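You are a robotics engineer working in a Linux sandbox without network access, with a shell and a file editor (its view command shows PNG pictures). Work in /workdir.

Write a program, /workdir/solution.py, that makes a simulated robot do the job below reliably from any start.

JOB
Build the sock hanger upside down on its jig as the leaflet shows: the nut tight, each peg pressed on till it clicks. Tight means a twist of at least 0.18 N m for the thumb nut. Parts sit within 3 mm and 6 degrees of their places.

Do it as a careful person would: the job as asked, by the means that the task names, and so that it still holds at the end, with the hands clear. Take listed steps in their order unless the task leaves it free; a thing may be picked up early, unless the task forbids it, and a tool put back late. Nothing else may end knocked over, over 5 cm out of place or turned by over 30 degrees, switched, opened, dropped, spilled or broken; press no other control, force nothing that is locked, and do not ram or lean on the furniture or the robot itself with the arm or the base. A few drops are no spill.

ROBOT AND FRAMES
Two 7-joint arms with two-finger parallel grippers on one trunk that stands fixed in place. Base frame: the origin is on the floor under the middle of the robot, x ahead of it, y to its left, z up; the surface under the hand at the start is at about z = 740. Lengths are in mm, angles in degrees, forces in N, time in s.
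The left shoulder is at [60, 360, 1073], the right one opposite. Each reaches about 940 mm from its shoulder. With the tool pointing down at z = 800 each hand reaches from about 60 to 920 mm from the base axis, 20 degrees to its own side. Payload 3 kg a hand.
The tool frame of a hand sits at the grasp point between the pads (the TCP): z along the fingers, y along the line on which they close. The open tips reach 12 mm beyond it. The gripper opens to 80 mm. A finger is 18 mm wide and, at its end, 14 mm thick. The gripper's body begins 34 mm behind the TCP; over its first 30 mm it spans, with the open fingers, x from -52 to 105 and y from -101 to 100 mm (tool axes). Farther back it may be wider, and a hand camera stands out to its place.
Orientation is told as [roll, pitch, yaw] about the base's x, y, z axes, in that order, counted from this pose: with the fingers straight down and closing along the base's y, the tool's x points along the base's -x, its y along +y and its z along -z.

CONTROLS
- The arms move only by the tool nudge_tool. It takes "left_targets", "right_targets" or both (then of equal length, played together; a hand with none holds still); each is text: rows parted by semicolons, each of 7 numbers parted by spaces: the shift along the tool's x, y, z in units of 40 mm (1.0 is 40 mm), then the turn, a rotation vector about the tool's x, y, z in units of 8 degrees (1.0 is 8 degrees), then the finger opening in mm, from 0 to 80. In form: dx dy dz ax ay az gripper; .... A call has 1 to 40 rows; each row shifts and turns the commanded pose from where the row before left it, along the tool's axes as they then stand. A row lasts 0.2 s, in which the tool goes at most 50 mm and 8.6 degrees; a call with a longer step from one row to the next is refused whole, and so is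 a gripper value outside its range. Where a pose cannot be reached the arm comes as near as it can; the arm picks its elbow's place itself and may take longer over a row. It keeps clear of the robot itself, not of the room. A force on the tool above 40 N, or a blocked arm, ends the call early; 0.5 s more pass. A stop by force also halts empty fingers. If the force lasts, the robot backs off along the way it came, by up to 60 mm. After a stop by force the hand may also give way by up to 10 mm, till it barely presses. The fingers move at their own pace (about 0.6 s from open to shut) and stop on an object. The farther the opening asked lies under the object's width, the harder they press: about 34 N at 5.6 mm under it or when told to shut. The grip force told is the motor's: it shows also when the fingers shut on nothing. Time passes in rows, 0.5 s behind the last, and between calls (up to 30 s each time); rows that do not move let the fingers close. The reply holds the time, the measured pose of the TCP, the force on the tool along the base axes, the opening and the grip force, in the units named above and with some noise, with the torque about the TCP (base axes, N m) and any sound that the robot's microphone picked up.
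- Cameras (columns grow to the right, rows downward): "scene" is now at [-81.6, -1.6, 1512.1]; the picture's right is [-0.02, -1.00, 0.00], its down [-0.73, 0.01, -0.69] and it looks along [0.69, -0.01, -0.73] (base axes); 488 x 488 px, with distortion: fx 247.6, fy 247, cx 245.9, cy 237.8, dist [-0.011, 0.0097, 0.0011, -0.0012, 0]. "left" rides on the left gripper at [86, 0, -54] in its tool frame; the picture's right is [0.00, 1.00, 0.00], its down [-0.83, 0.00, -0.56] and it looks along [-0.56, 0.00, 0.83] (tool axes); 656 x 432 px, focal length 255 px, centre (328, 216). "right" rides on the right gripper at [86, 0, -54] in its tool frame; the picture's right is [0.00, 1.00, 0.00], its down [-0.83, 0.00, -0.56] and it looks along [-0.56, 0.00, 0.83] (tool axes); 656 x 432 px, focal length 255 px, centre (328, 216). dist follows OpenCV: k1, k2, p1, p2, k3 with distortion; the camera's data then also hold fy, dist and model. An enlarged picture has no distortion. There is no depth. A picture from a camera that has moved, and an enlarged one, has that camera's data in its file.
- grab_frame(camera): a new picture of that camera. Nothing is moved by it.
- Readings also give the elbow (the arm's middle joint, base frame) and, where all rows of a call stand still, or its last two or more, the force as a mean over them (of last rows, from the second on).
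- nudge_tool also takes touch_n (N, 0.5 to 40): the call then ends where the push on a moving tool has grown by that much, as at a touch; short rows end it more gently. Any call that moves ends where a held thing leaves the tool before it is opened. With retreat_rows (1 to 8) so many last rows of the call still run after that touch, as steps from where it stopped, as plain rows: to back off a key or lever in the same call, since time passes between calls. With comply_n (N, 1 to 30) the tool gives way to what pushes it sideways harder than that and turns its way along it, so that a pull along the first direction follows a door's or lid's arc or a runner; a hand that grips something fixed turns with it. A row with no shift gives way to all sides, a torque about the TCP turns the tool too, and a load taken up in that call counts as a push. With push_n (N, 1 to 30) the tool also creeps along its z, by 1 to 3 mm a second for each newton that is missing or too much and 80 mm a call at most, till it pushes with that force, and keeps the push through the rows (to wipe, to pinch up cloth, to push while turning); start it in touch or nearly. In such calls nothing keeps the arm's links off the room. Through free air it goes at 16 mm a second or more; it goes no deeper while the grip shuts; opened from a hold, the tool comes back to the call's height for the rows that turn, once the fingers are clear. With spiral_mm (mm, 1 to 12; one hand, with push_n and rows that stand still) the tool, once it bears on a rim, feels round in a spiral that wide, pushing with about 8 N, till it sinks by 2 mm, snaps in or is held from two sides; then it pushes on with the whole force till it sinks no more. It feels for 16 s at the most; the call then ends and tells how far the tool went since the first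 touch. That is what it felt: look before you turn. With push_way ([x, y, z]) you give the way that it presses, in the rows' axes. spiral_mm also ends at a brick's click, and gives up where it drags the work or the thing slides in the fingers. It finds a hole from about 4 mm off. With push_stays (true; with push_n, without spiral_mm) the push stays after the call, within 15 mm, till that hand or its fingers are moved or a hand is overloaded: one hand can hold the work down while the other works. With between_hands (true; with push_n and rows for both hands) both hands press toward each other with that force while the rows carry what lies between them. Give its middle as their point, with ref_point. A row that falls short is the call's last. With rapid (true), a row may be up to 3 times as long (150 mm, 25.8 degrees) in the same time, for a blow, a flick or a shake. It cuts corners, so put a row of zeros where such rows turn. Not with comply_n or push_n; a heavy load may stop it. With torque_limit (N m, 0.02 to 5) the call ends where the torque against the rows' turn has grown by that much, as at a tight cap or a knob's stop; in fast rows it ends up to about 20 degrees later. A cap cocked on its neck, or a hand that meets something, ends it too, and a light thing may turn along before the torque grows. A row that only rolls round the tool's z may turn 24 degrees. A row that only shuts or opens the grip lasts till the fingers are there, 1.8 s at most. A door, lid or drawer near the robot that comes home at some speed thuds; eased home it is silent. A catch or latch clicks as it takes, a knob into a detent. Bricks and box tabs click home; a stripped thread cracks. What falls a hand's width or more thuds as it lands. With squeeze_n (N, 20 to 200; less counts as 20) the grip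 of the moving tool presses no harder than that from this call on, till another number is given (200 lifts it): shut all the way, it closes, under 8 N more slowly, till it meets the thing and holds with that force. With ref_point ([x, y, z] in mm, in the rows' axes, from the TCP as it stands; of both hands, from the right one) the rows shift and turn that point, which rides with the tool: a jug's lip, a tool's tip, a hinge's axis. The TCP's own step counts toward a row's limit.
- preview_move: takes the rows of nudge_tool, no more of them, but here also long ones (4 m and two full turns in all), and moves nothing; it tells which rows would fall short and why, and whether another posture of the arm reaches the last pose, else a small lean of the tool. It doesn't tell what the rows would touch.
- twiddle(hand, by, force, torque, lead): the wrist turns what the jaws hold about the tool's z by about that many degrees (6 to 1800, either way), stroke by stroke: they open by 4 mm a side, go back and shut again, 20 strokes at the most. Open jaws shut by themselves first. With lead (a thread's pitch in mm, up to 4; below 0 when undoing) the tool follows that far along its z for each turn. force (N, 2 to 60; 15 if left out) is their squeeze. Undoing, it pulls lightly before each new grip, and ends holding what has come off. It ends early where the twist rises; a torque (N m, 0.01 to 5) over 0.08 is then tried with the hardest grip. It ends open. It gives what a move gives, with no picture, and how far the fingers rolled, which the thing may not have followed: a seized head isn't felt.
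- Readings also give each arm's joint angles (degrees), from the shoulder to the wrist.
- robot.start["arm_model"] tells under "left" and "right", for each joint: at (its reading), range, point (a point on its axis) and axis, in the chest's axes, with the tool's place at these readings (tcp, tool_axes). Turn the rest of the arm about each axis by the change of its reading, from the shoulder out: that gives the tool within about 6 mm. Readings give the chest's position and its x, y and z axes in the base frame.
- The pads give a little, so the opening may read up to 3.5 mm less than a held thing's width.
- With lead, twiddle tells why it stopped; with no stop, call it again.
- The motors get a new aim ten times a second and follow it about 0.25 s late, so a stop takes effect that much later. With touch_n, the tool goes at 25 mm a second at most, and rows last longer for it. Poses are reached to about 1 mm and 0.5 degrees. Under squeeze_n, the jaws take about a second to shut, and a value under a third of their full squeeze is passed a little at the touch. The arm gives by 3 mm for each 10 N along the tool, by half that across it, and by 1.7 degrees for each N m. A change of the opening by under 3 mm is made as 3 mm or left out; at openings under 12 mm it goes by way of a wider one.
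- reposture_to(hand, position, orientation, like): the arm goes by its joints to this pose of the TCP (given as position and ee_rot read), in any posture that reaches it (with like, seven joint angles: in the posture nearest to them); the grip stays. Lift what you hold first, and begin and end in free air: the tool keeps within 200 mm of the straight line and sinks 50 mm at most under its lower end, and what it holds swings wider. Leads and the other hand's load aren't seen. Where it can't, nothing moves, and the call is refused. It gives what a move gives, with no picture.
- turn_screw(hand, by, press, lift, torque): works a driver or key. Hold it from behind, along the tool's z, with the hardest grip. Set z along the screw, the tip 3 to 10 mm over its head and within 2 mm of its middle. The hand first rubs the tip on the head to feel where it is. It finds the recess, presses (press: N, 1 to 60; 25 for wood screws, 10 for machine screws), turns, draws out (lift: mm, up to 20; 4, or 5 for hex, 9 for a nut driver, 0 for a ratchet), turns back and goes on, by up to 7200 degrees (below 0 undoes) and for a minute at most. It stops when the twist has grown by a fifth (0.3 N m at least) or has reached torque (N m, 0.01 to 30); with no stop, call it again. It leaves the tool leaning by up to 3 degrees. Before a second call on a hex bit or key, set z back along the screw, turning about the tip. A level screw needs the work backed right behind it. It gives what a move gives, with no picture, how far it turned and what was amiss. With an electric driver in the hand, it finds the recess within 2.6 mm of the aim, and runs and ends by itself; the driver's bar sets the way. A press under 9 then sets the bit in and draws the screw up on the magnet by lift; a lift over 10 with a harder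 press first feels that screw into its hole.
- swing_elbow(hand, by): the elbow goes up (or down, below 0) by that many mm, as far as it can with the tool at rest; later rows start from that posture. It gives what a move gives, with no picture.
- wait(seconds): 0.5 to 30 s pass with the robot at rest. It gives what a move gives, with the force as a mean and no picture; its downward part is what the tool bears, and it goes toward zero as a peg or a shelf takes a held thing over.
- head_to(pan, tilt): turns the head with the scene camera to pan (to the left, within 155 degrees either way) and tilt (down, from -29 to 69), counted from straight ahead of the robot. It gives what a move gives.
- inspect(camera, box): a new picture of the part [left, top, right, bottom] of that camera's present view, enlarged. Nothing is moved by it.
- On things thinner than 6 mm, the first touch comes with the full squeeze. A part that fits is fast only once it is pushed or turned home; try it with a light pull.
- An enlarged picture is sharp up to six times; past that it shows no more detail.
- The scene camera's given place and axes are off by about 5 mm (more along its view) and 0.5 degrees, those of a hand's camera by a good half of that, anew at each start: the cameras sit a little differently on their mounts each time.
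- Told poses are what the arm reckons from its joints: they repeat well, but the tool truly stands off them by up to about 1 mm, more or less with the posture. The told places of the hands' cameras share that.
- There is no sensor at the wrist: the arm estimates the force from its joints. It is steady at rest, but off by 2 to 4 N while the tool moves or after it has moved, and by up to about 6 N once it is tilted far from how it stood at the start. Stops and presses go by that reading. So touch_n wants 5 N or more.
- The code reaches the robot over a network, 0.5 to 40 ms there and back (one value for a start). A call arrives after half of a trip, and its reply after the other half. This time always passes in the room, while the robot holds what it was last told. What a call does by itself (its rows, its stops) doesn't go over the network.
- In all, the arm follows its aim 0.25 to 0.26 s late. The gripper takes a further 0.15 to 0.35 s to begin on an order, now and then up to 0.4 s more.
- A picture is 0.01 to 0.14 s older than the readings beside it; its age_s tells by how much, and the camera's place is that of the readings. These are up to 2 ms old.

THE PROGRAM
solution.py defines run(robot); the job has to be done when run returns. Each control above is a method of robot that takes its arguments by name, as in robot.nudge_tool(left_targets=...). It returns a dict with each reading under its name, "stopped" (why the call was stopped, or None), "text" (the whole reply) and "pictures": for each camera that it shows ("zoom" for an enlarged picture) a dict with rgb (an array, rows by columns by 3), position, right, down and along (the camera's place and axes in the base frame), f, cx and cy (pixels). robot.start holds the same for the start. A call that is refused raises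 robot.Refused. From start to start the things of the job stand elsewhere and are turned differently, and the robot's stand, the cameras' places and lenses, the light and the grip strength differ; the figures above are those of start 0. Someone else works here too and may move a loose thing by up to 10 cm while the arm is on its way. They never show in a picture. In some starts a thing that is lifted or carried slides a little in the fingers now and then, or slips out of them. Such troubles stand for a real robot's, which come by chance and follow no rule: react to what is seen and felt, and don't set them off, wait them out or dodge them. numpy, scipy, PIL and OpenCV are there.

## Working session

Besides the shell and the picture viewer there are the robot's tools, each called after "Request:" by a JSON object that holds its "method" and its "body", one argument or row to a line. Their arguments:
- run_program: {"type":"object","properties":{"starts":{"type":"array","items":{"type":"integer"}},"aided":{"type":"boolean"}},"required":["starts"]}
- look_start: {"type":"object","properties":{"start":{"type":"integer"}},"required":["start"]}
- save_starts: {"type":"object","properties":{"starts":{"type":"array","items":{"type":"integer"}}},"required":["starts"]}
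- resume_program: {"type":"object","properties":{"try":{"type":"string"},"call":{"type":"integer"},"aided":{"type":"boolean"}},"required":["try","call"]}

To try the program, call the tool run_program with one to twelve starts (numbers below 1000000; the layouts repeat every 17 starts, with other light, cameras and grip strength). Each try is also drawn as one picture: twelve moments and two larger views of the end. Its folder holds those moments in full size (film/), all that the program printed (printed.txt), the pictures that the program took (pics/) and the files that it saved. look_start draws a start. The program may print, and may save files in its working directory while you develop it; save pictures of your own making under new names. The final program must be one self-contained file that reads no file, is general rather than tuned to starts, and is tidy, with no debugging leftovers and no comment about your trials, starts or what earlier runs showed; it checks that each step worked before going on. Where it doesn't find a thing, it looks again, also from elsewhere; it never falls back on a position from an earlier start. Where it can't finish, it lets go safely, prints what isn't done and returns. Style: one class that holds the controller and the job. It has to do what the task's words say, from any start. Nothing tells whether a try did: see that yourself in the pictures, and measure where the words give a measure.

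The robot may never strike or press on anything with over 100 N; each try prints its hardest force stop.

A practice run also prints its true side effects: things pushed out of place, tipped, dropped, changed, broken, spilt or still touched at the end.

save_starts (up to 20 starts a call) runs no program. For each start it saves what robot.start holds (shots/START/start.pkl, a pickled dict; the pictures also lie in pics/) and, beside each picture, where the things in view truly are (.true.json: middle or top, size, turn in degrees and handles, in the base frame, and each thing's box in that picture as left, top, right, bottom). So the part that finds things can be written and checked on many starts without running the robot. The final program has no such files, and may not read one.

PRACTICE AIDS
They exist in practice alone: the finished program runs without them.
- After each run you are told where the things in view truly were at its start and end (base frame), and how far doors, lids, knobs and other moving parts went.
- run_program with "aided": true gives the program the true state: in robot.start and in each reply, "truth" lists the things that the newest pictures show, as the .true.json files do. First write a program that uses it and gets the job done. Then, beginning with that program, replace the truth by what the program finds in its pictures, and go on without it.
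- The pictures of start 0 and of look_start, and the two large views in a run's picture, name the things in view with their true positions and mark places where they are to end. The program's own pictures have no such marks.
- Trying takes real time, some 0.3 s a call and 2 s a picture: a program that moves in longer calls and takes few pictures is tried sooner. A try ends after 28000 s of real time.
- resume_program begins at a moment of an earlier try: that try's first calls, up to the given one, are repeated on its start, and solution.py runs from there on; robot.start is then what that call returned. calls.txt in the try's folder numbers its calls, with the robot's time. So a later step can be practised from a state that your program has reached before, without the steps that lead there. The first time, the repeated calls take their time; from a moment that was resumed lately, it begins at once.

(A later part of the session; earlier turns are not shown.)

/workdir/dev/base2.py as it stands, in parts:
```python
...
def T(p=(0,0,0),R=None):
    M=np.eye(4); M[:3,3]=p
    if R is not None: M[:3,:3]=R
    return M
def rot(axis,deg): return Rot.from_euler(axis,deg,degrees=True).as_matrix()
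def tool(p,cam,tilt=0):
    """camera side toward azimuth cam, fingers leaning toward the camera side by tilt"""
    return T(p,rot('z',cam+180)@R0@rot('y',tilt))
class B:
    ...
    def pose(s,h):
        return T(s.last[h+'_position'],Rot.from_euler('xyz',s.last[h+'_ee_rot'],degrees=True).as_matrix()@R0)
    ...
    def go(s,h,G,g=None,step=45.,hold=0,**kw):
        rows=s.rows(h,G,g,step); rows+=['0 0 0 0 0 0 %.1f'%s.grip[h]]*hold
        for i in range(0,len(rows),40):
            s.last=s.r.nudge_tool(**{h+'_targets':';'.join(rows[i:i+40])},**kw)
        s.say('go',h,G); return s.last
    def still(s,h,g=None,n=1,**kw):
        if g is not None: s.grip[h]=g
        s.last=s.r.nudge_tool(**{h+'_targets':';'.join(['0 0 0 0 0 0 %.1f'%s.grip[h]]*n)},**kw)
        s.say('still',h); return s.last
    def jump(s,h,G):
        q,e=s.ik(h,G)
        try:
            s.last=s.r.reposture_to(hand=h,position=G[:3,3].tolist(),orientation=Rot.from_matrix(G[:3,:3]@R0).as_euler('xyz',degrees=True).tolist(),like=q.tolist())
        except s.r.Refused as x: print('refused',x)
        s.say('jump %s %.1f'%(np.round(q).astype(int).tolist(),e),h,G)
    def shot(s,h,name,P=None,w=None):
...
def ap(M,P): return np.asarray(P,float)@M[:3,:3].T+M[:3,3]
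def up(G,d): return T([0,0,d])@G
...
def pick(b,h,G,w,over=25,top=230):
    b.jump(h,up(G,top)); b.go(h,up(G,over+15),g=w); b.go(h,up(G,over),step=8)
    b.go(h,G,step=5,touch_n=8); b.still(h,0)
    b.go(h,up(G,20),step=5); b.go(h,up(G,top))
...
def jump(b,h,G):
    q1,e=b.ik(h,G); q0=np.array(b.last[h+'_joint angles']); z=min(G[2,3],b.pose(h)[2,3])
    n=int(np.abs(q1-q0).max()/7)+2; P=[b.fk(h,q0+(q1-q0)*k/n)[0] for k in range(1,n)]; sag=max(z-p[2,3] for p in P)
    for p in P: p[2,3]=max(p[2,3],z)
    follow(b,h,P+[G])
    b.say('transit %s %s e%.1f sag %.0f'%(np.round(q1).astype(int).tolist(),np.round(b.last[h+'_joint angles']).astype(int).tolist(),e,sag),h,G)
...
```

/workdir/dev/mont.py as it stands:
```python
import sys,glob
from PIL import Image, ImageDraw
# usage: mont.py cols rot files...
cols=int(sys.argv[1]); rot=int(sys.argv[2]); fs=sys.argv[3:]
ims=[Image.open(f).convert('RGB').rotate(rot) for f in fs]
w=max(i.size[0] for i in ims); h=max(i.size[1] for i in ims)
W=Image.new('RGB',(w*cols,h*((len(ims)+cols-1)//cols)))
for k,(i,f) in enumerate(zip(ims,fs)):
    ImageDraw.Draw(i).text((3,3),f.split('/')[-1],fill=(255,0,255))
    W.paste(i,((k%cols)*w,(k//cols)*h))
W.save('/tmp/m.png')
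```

View /tmp/m.png

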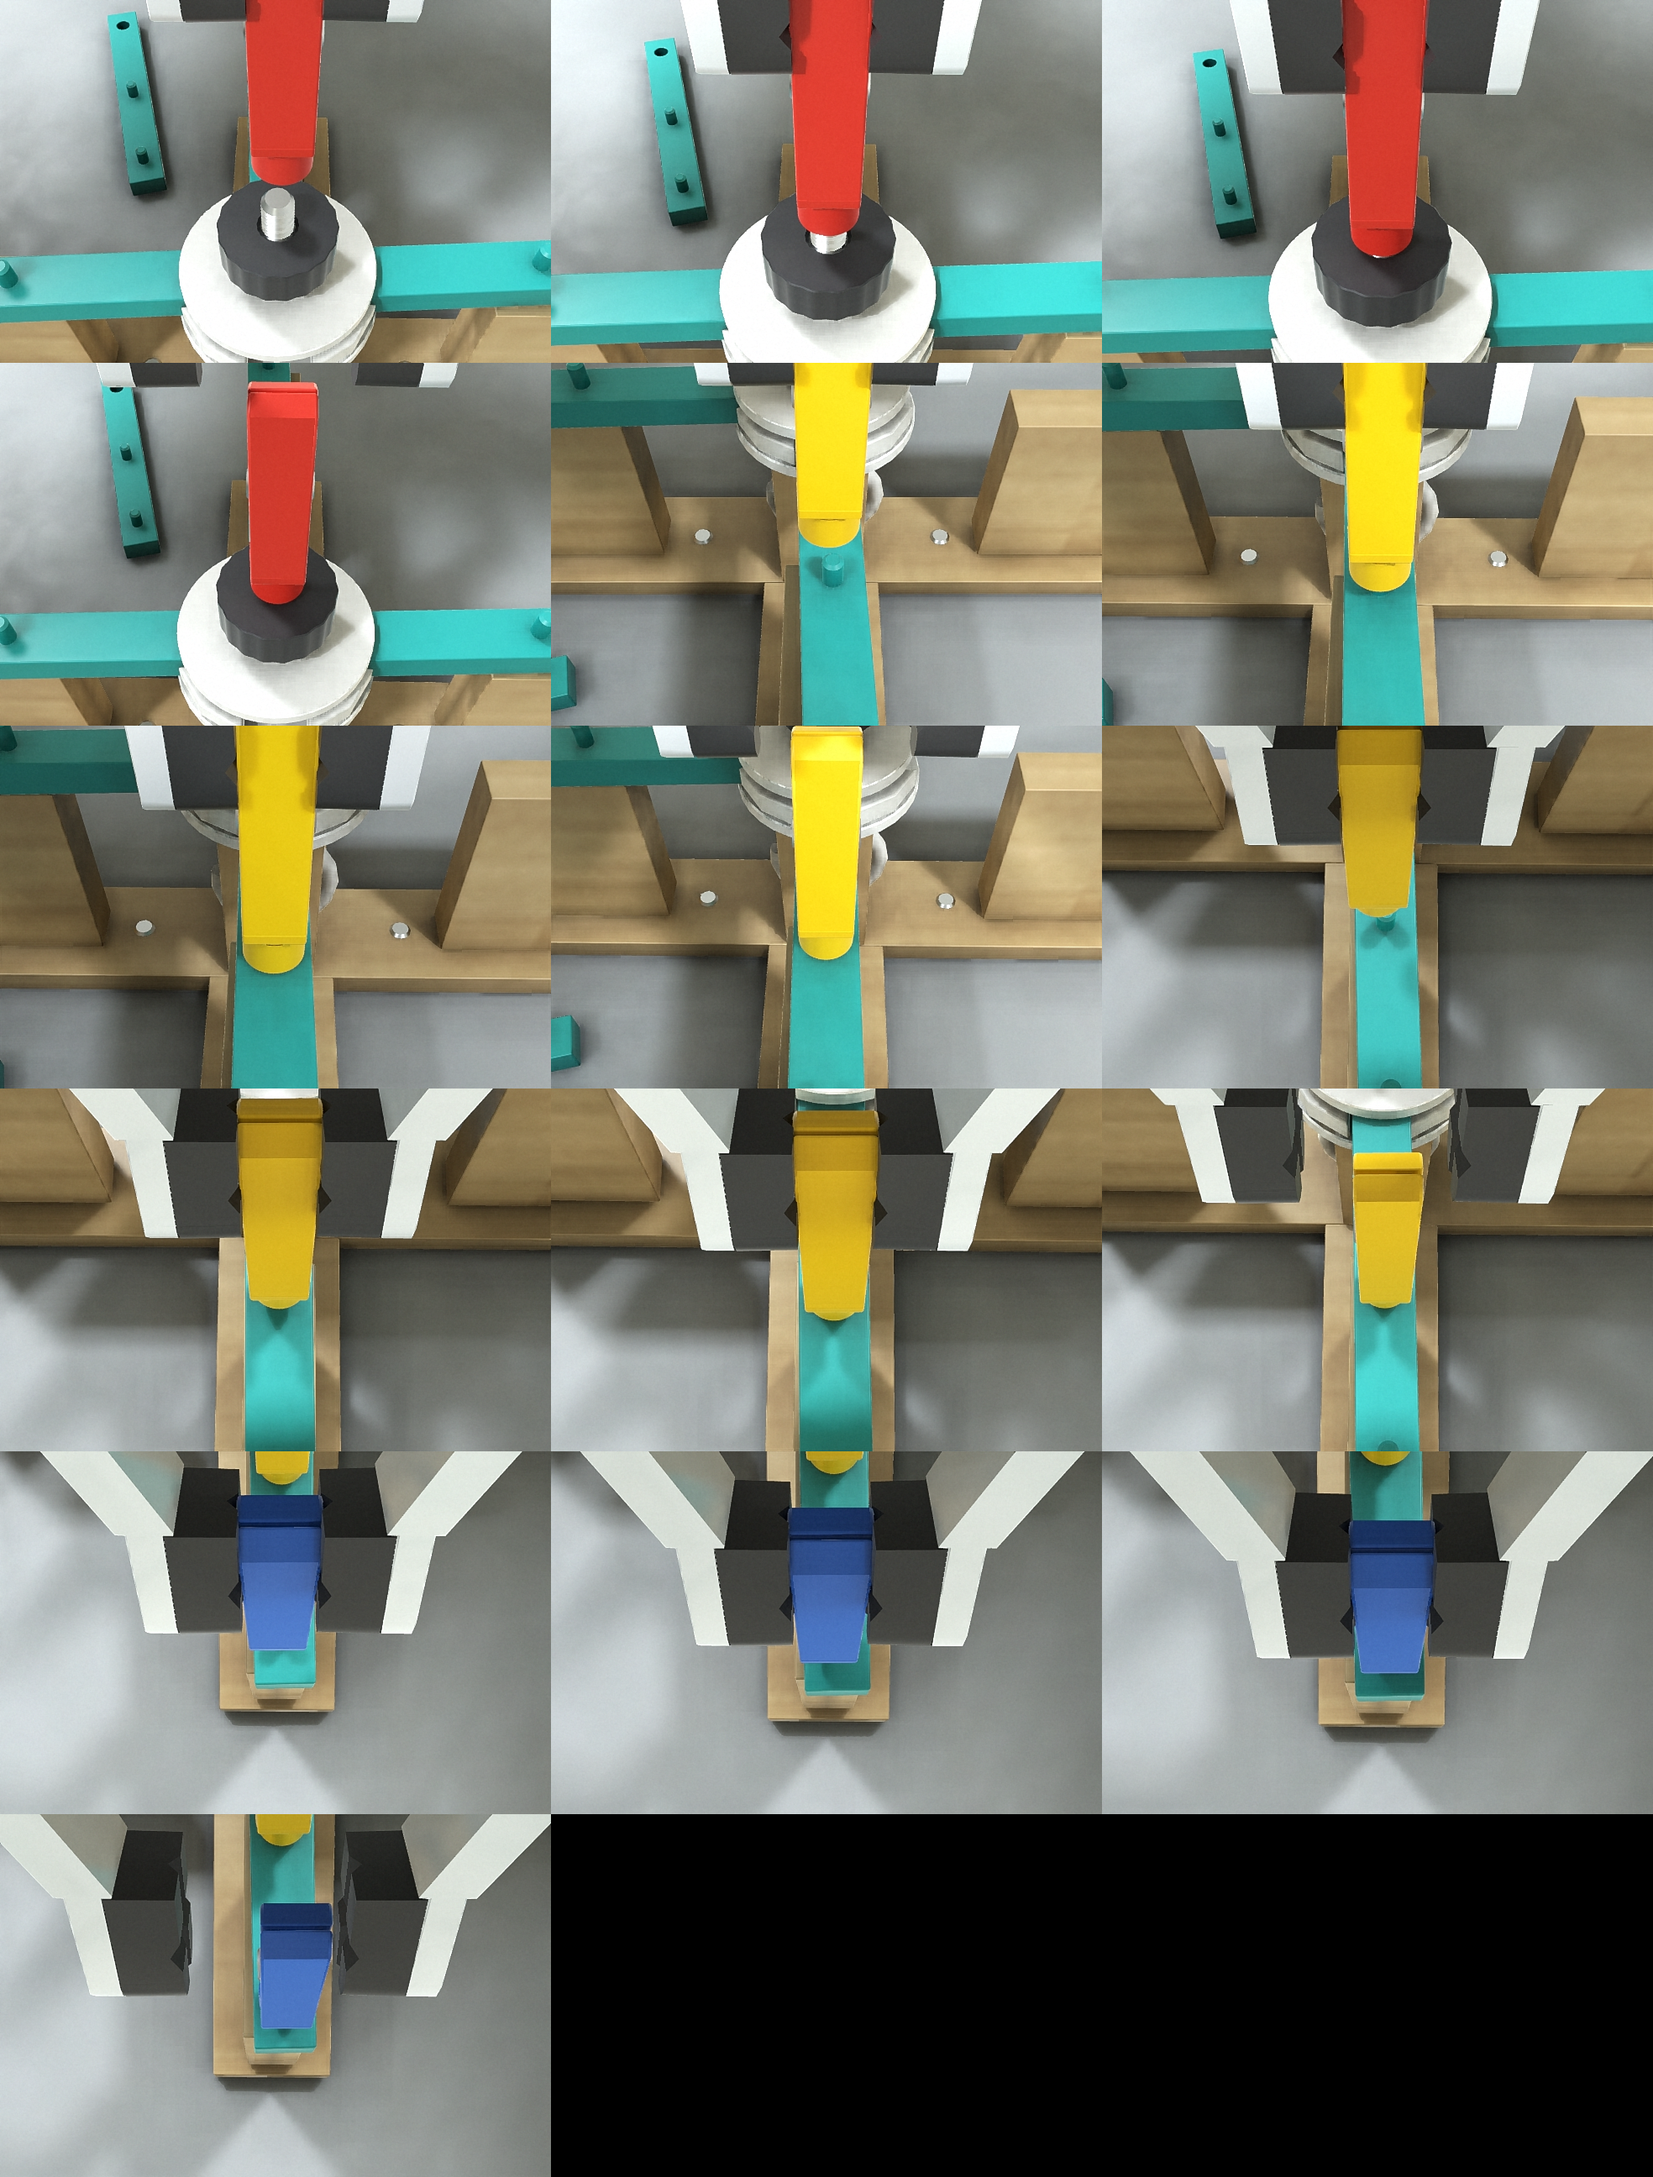

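```bash
cd /workdir; grep -A2 -n '^still.*w 23' runs/013_start0/printed.txt | grep -v '\[(' | cut -c1-150; grep -n '' runs/013_start0/calls.txt | sed -n '124,140p;160,175p'; cp dev/base2.py solution.py; cat >> solution.py <<'EOF'
def run(robot):
    b=B(robot); h='right'; b.grip[h]=45
    b.go(h,up(b.pose(h),120))
    def tr(P):
        o=b.shot(h,'tw',P,220)
        print([(t['name'][:3],t['centre'],t['yaw'],t['tilt']) for t in o['truth'] if ('peg' in t['name'] and t['centre'][2]>800) or 'hub' in t['name']])
    H=T([775.2,-22.2,0],rot('z',0.5))
    for (x,y),t,(r,a),z,off,sp in [((738,-315),0,(0,-90),861,(0,0),0),((724,-342),0,(74,180),833.5,(2,2),4),((765,-262),19,(74,0),833.5,(0,1),0),((750,-389),16,(74,90),833.5,(-2,2),4),((711,-369),40,(118,0),833.5,(-2,2),4)]:
        g=tool([0,0,57],0,t)
        pick(b,h,T([x,y,750.4],rot('z',-117))@g,22,top=200)
        P=H@T(R=rot('z',a))@T([r,0,z]); G=T([*off,0])@P@g
        b.jump(h,up(G,110)); b.go(h,up(G,15),hold=1); tr(ap(P,[0,0,10]))
        b.go(h,up(G,3),step=5)
        way=(b.pose(h)[:3,:3].T@[0,0,-1]).tolist()
        kw=dict(spiral_mm=sp) if sp else {}
        b.still(h,n=15,push_n=30,push_way=way,**kw); print('  PUSH dz',b.pose(h)[:3,3]-G[:3,3],b.last['stopped'])
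        b.still(h,n=3)
        tr(ap(P,[0,0,10]))
        b.still(h,24); b.go(h,up(b.pose(h),30)); tr(ap(P,[0,0,10])); b.go(h,up(G,110))
EOF
```

```text
33:still r t 401.2 [775.7, -21.6, 904.6]   F [-0.4, 1.6, 1.8] w 23.6 0.0 {}
34-go r t 402.0 [774.7, -22.7, 928.1] [ -0.5  -0.5 -14.9]  F [-0.4, 0.7, 1.0] w 23.6 0.1 {}
--
70:still r t 434.6 [703.0, -22.3, 878.6]   F [-0.8, 0.1, 1.7] w 23.8 0.0 {}
71-go r t 435.4 [699.7, -23.7, 898.4] [ -1.5  -0.9 -17.1]  F [-0.1, 0.3, 2.5] w 23.8 0.1 {}
--
105:still r t 466.7 [849.9, -20.4, 878.0]   F [1.3, -0.9, 4.0] w 23.6 0.0 {}
106-go r t 467.4 [849.1, -22.5, 900.8] [ -0.1  -0.9 -14.7]  F [0.8, 0.0, 4.5] w 23.6 0.0 {}
--
146:still r t 503.4 [893.4, -18.5, 878.5]   F [-0.2, -1.9, 5.2] w 23.6 0.1 {}
147-go r t 504.3 [893.6, -23.9, 896.5] [  0.4  -2.7 -19. ]  F [1.2, 0.4, 3.2] w 23.6 0.0 {}
124:124 371.0 s nudge_tool
125:125 373.2 s nudge_tool
126:126 374.5 s nudge_tool
127:127 375.4 s nudge_tool
128:128 377.2 s nudge_tool
129:129 378.3 s nudge_tool
130:130 379.7 s nudge_tool
131:131 381.4 s nudge_tool
132:132 384.8 s nudge_tool
133:133 386.9 s nudge_tool
134:134 386.9 s grab_frame
135:135 386.9 s inspect
136:136 388.1 s nudge_tool
137:137 390.1 s nudge_tool
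138:138 390.2 s grab_frame
139:139 390.2 s inspect
140:140 391.4 s nudge_tool
160:160 413.1 s nudge_tool
161:161 414.6 s nudge_tool
162:162 418.1 s nudge_tool
163:163 419.4 s nudge_tool
164:164 419.4 s grab_frame
165:165 419.5 s inspect
166:166 420.4 s nudge_tool
167:167 422.2 s nudge_tool
168:168 422.2 s grab_frame
169:169 422.3 s inspect
170:170 423.4 s nudge_tool
171:171 424.6 s nudge_tool
172:172 425.7 s nudge_tool
173:173 426.8 s nudge_tool
174:174 428.0 s nudge_tool
175:175 429.1 s nudge_tool
```

Request:
{"method": "resume_program", "body": {
  "try": "012_start0",
  "call": 123,
  "aided": true
}}

```text
start 0: the program ran to its end; ended at 522 s after 106 calls; force stops 0; side effects: none; picture: runs/014_start0/film.png
truly, at the start (base frame, mm): hanger arm middle [607.0, 252.0, 749.0], turned -80.0 degrees; hanger arm middle [699.0, 127.0, 749.0], turned -76.0 degrees; hanger arm middle [746.0, 263.0, 749.0], turned -90.0 degrees; hanger arm middle [803.0, 126.0, 749.0], turned -82.0 degrees; clamp disc middle [881.0, 286.0, 746.0], turned -101.0 degrees; yellow hanger peg middle [765.0, -262.0, 779.0], turned -117.0 degrees; blue hanger peg middle [777.0, -335.0, 779.0], turned -117.0 degrees; yellow hanger peg middle [724.0, -342.0, 779.0], turned -117.0 degrees; blue hanger peg middle [805.0, -282.0, 779.0], turned -117.0 degrees; yellow hanger peg middle [750.0, -389.0, 779.0], turned -117.0 degrees; blue hanger peg middle [752.0, -288.0, 779.0], turned -117.0 degrees; yellow hanger peg middle [791.0, -308.0, 779.0], turned -117.0 degrees; blue hanger peg middle [711.0, -369.0, 779.0], turned -117.0 degrees; thumb nut middle [895.0, 129.0, 746.0], turned -77.0 degrees; red hanger peg middle [738.0, -315.0, 779.0], turned -117.0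 degrees; hanger hub middle [775.0, -20.0, 806.0], turned -90.0 degrees
truly, at the end (base frame, mm): hanger arm middle [706.0, -21.0, 825.0], turned -179.0 degrees; hanger arm middle [698.0, 128.0, 749.0], turned -76.0 degrees; hanger arm middle [844.0, -21.0, 825.0], turned 1.0 degrees; hanger arm middle [776.0, 48.0, 825.0], turned 90.0 degrees; clamp disc middle [775.0, -20.0, 832.0], turned -123.0 degrees; yellow hanger peg middle [849.0, -21.0, 855.0], turned -1.0 degrees; blue hanger peg middle [777.0, -335.0, 779.0], turned -117.0 degrees; yellow hanger peg middle [701.0, -21.0, 855.0], turned 179.0 degrees; blue hanger peg middle [805.0, -281.0, 779.0], turned -117.0 degrees; yellow hanger peg middle [776.0, 53.0, 855.0], turned 92.0 degrees; blue hanger peg middle [752.0, -288.0, 779.0], turned -117.0 degrees; yellow hanger peg middle [791.0, -308.0, 779.0], turned -117.0 degrees; blue hanger peg middle [892.0, -20.0, 859.0], turned 1.0 degrees; thumb nut middle [775.0, -21.0, 844.0], turned -114.0 degrees; red hanger peg middle [775.0, -21.0, 881.0], turned -91.0 degrees; hanger hub middle [775.0, -21.0, 806.0], turned -91.0 degrees
3.0, 855.0], 91.0, 1), ('red', [775.0, -21.0, 881.0], -92.0, 1), ('han', [775.0, -21.0, 806.0], -92.0, 0)]
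still r t 478.4 [777.4, 53.5, 881.8]   F [0.3, 0.7, 2.6] w 23.6 0.0 {}
go r t 479.2 [776.8, 53.6, 911.2] [-0.6  0.1 -0.6]  F [0.0, -1.0, 1.6] w 23.6 0.0 {}
[('yel', [850.0, -21.0, 855.0], -1.0, 2), ('yel', [701.0, -20.0, 855.0], 179.0, 1), ('yel', [776.0, 53.0, 855.0], 92.0, 1), ('red', [775.0, -21.0, 881.0], -92.0, 0), ('han', [775.0, -21.0, 806.0], -91.0, 0)]
go r t 480.3 [772.5, 53.6, 1001.6] [-0.1 -0.2  1.1]  F [-0.2, -0.3, 1.2] w 23.6 0.0 {}
transit [20, 37, -15, 77, -24, 90, -52] [12, 37, -4, 76, -29, 92, -50] e0.0 sag 14 r t 485.9 [713.1, -368.9, 1006.7] [ 2.1  0.1 -0.7]  F [-0.1, 0.7, 1.5] w 23.6 0.1 {}
go r t 487.2 [710.8, -369.9, 848.2] [-0.2 -0.9  0.8]  F [-0.4, -0.3, 1.4] w 23.6 0.0 {}
go r t 488.1 [711.1, -369.1, 831.8] [ 0.1 -0.1 -0.6]  F [0.3, -0.8, 4.0] w 23.6 0.0 {}
go r t 489.7 [711.4, -368.9, 806.9] [ 0.4  0.1 -0.5]  F [1.2, -0.9, 2.4] w 23.6 0.0 {}
still r t 490.6 [711.4, -368.9, 806.9]   F [1.4, -0.9, 2.7] w 11.6 33.9 {}
go r t 492.1 [711.1, -368.7, 827.7] [0.1 0.3 0.3]  F [1.9, -2.3, -0.2] w 11.6 33.9 {}
go r t 493.5 [710.0, -369.7, 1007.6] [-1.  -0.7  0.2]  F [-0.5, -0.5, 1.5] w 11.6 34.2 {}
transit [31, 61, -14, 49, -9, 35, -147] [16, 62, 16, 46, -42, 40, -136] e0.0 sag 24 r t 497.0 [892.9, -20.4, 1001.3] [ 1.7 -1.2  0.8]  F [0.8, 0.7, 4.5] w 11.6 33.8 {}
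go r t 498.4 [890.6, -18.3, 905.1] [-0.6  0.9 -0.4]  F [-0.5, -1.9, 4.8] w 11.6 33.9 {}
[('yel', [850.0, -21.0, 855.0], -1.0, 2), ('yel', [776.0, 53.0, 855.0], 92.0, 1), ('blu', [890.0, -18.0, 877.0], 0.0, 1), ('han', [775.0, -21.0, 806.0], -91.0, 0)]
go r t 499.8 [891.7, -19.6, 893.4] [ 0.5 -0.4 -0.1]  F [0.6, 0.2, 4.6] w 11.6 34.4 {}
still r t 517.1 [891.8, -20.4, 885.8]   F [4.6, 2.5, 10.2] w 11.6 33.9 {'the right tool went since the first touch': [0.1, -1.2, -3.2]}
  PUSH dz [ 0.60449308 -1.22973119 -4.7       ] None
still r t 518.2 [891.8, -20.6, 885.8]   F [3.8, 1.3, 10.6] w 11.6 34.5 {}
[('yel', [850.0, -21.0, 855.0], -1.0, 2), ('blu', [892.0, -20.0, 859.0], 1.0, 1), ('han', [775.0, -21.0, 806.0], -91.0, 0)]
still r t 519.9 [891.8, -20.7, 885.7]   F [1.8, 0.4, 2.8] w 23.6 0.1 {}
go r t 520.8 [890.9, -21.2, 909.7] [-0.9 -0.5 -6. ]  F [1.1, -0.1, 4.6] w 23.6 0.1 {}
[('yel', [849.0, -21.0, 855.0], -1.0, 2), ('blu', [892.0, -20.0, 859.0], 1.0, 1), ('han', [775.0, -21.0, 806.0], -91.0, 0)]
go r t 522.1 [890.5, -19.4, 999.8] [-0.7 -0.2 -0.7]  F [0.0, -2.2, 2.7] w 23.6 0.1 {}
```

```bash
cd /workdir; cut -c1-330 runs/014_start0/printed.txt | grep -B1 -A6 'PUSH' | head -n 42; grep -n 'reach' runs/014_start0/printed.txt | cut -c1-200
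```

```text
still r t 390.6 [775.8, -21.3, 909.5]   F [-4.3, -1.8, 29.6] w 11.6 34.0 {'heard': 'snap'}
  PUSH dz [ 0.6  0.9 -8.5] None
still r t 391.7 [775.9, -21.3, 909.5]   F [-4.3, -1.8, 29.6] w 11.6 33.9 {}
[('red', [776.0, -21.0, 881.0], -89.0, 1), ('han', [775.0, -22.0, 806.0], -89.0, 0)]
still r t 393.5 [775.8, -21.0, 909.6]   F [0.2, -0.6, 2.3] w 23.6 0.3 {}
go r t 394.4 [775.9, -22.1, 921.1] [  0.1  -1.1 -18.5]  F [0.0, 1.4, 0.6] w 23.6 0.1 {}
[('red', [775.0, -21.0, 881.0], -89.0, 0), ('han', [775.0, -21.0, 806.0], -89.0, 0)]
go r t 395.8 [773.9, -22.4, 1028.3] [-1.3 -0.2  0.3]  F [0.1, -0.5, 0.9] w 23.6 0.0 {}
--
still r t 419.0 [701.2, -22.4, 882.5]  stopped in row 15 (right hand): it sank and bears again, or is held fr F [-1.4, 0.8, 4.6] w 11.6 33.8 {'the right tool went since the first touch': [-2.3, -1.2, -8.1], 'heard': 'snap'}
  PUSH dz [-2.00281769 -1.55423637 -8.        ] stopped in row 15 (right hand): it sank and bears again, or is held from two sides; the commanded pose is now the measured one
still r t 420.2 [701.2, -22.3, 882.5]   F [-0.9, 1.0, 3.7] w 11.6 34.1 {}
[('yel', [701.0, -22.0, 855.0], -179.0, 2), ('red', [775.0, -21.0, 881.0], -90.0, 0), ('han', [775.0, -22.0, 806.0], -90.0, 0)]
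still r t 421.2 [701.2, -22.3, 882.5]   F [-0.8, 1.2, 3.2] w 23.6 0.0 {}
go r t 421.9 [701.0, -22.7, 912.0] [-0.2 -0.4 -0.5]  F [-0.6, 0.5, 3.1] w 23.6 0.1 {}
[('yel', [701.0, -22.0, 855.0], -179.0, 2), ('red', [775.0, -22.0, 881.0], -90.0, 0), ('han', [775.0, -22.0, 806.0], -90.0, 0)]
go r t 423.0 [703.4, -20.9, 1001.6] [ 0.2 -0.1  1.1]  F [0.6, 1.9, 1.5] w 23.6 0.1 {}
--
still r t 444.3 [851.2, -19.7, 882.6]   F [-6.2, -0.3, 29.4] w 11.6 33.9 {'heard': 'snap'}
  PUSH dz [ 2.00281769  0.85423637 -7.9       ] None
still r t 445.5 [851.2, -19.6, 882.6]   F [-6.1, -0.1, 29.4] w 11.6 34.0 {}
[('yel', [850.0, -20.0, 855.0], 1.0, 2), ('red', [776.0, -21.0, 881.0], -90.0, 1), ('han', [775.0, -21.0, 806.0], -90.0, 0)]
still r t 447.5 [851.3, -19.5, 882.8]   F [0.4, 0.3, 2.7] w 23.6 0.1 {}
go r t 448.3 [849.7, -20.6, 890.9] [ -1.6  -1.1 -21.9]  F [0.4, 0.2, 3.7] w 23.6 0.0 {}
[('yel', [850.0, -20.0, 855.0], 1.0, 3), ('red', [776.0, -21.0, 881.0], -90.0, 0), ('han', [775.0, -21.0, 806.0], -90.0, 0)]
go r t 449.5 [847.9, -20.3, 1000.8] [-1.3  0.3  0.3]  F [1.6, -0.2, 1.2] w 23.6 0.0 {}
--
still r t 476.1 [777.1, 53.7, 883.0]  stopped in row 15 (right hand): it sank and bears again, or is held fr F [-2.3, 1.2, 5.5] w 11.6 34.1 {'the right tool went since the first touch': [4.1, -0.5, -7.9], 'heard': 'snap'}
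  PUSH dz [ 4.54576363 -0.09718231 -7.5       ] stopped in row 15 (right hand): it sank and bears again, or is held from two sides; the commanded pose is now the measured one
still r t 477.2 [777.2, 53.7, 883.0]   F [-1.7, 1.1, 4.8] w 11.6 34.4 {}
[('yel', [850.0, -21.0, 855.0], -1.0, 2), ('yel', [702.0, -20.0, 855.0], 179.0, 2), ('yel', [777.0, 53.0, 855.0], 91.0, 1), ('red', [775.0, -21.0, 881.0], -92.0, 1), ('han', [775.0, -21.0, 806.0], -92.0, 0)]
still r t 478.4 [777.4, 53.5, 881.8]   F [0.3, 0.7, 2.6] w 23.6 0.0 {}
go r t 479.2 [776.8, 53.6, 911.2] [-0.6  0.1 -0.6]  F [0.0, -1.0, 1.6] w 23.6 0.0 {}
[('yel', [850.0, -21.0, 855.0], -1.0, 2), ('yel', [701.0, -20.0, 855.0], 179.0, 1), ('yel', [776.0, 53.0, 855.0], 92.0, 1), ('red', [775.0, -21.0, 881.0], -92.0, 0), ('han', [775.0, -21.0, 806.0], -91.0, 0)]
go r t 480.3 [772.5, 53.6, 1001.6] [-0.1 -0.2  1.1]  F [-0.2, -0.3, 1.2] w 23.6 0.0 {}
--
still r t 517.1 [891.8, -20.4, 885.8]   F [4.6, 2.5, 10.2] w 11.6 33.9 {'the right tool went since the first touch': [0.1, -1.2, -3.2]}
  PUSH dz [ 0.60449308 -1.22973119 -4.7       ] None
still r t 518.2 [891.8, -20.6, 885.8]   F [3.8, 1.3, 10.6] w 11.6 34.5 {}
[('yel', [850.0, -21.0, 855.0], -1.0, 2), ('blu', [892.0, -20.0, 859.0], 1.0, 1), ('han', [775.0, -21.0, 806.0], -91.0, 0)]
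still r t 519.9 [891.8, -20.7, 885.7]   F [1.8, 0.4, 2.8] w 23.6 0.1 {}
go r t 520.8 [890.9, -21.2, 909.7] [-0.9 -0.5 -6. ]  F [1.1, -0.1, 4.6] w 23.6 0.1 {}
```

```bash
cd /workdir; python3 dev/mont.py 3 180 $(for s in 1 2 3 4 5 6 7 8 9 10 11 12; do echo shots/$s/pics/000_left.png; done)
```

```text
(no output)
```

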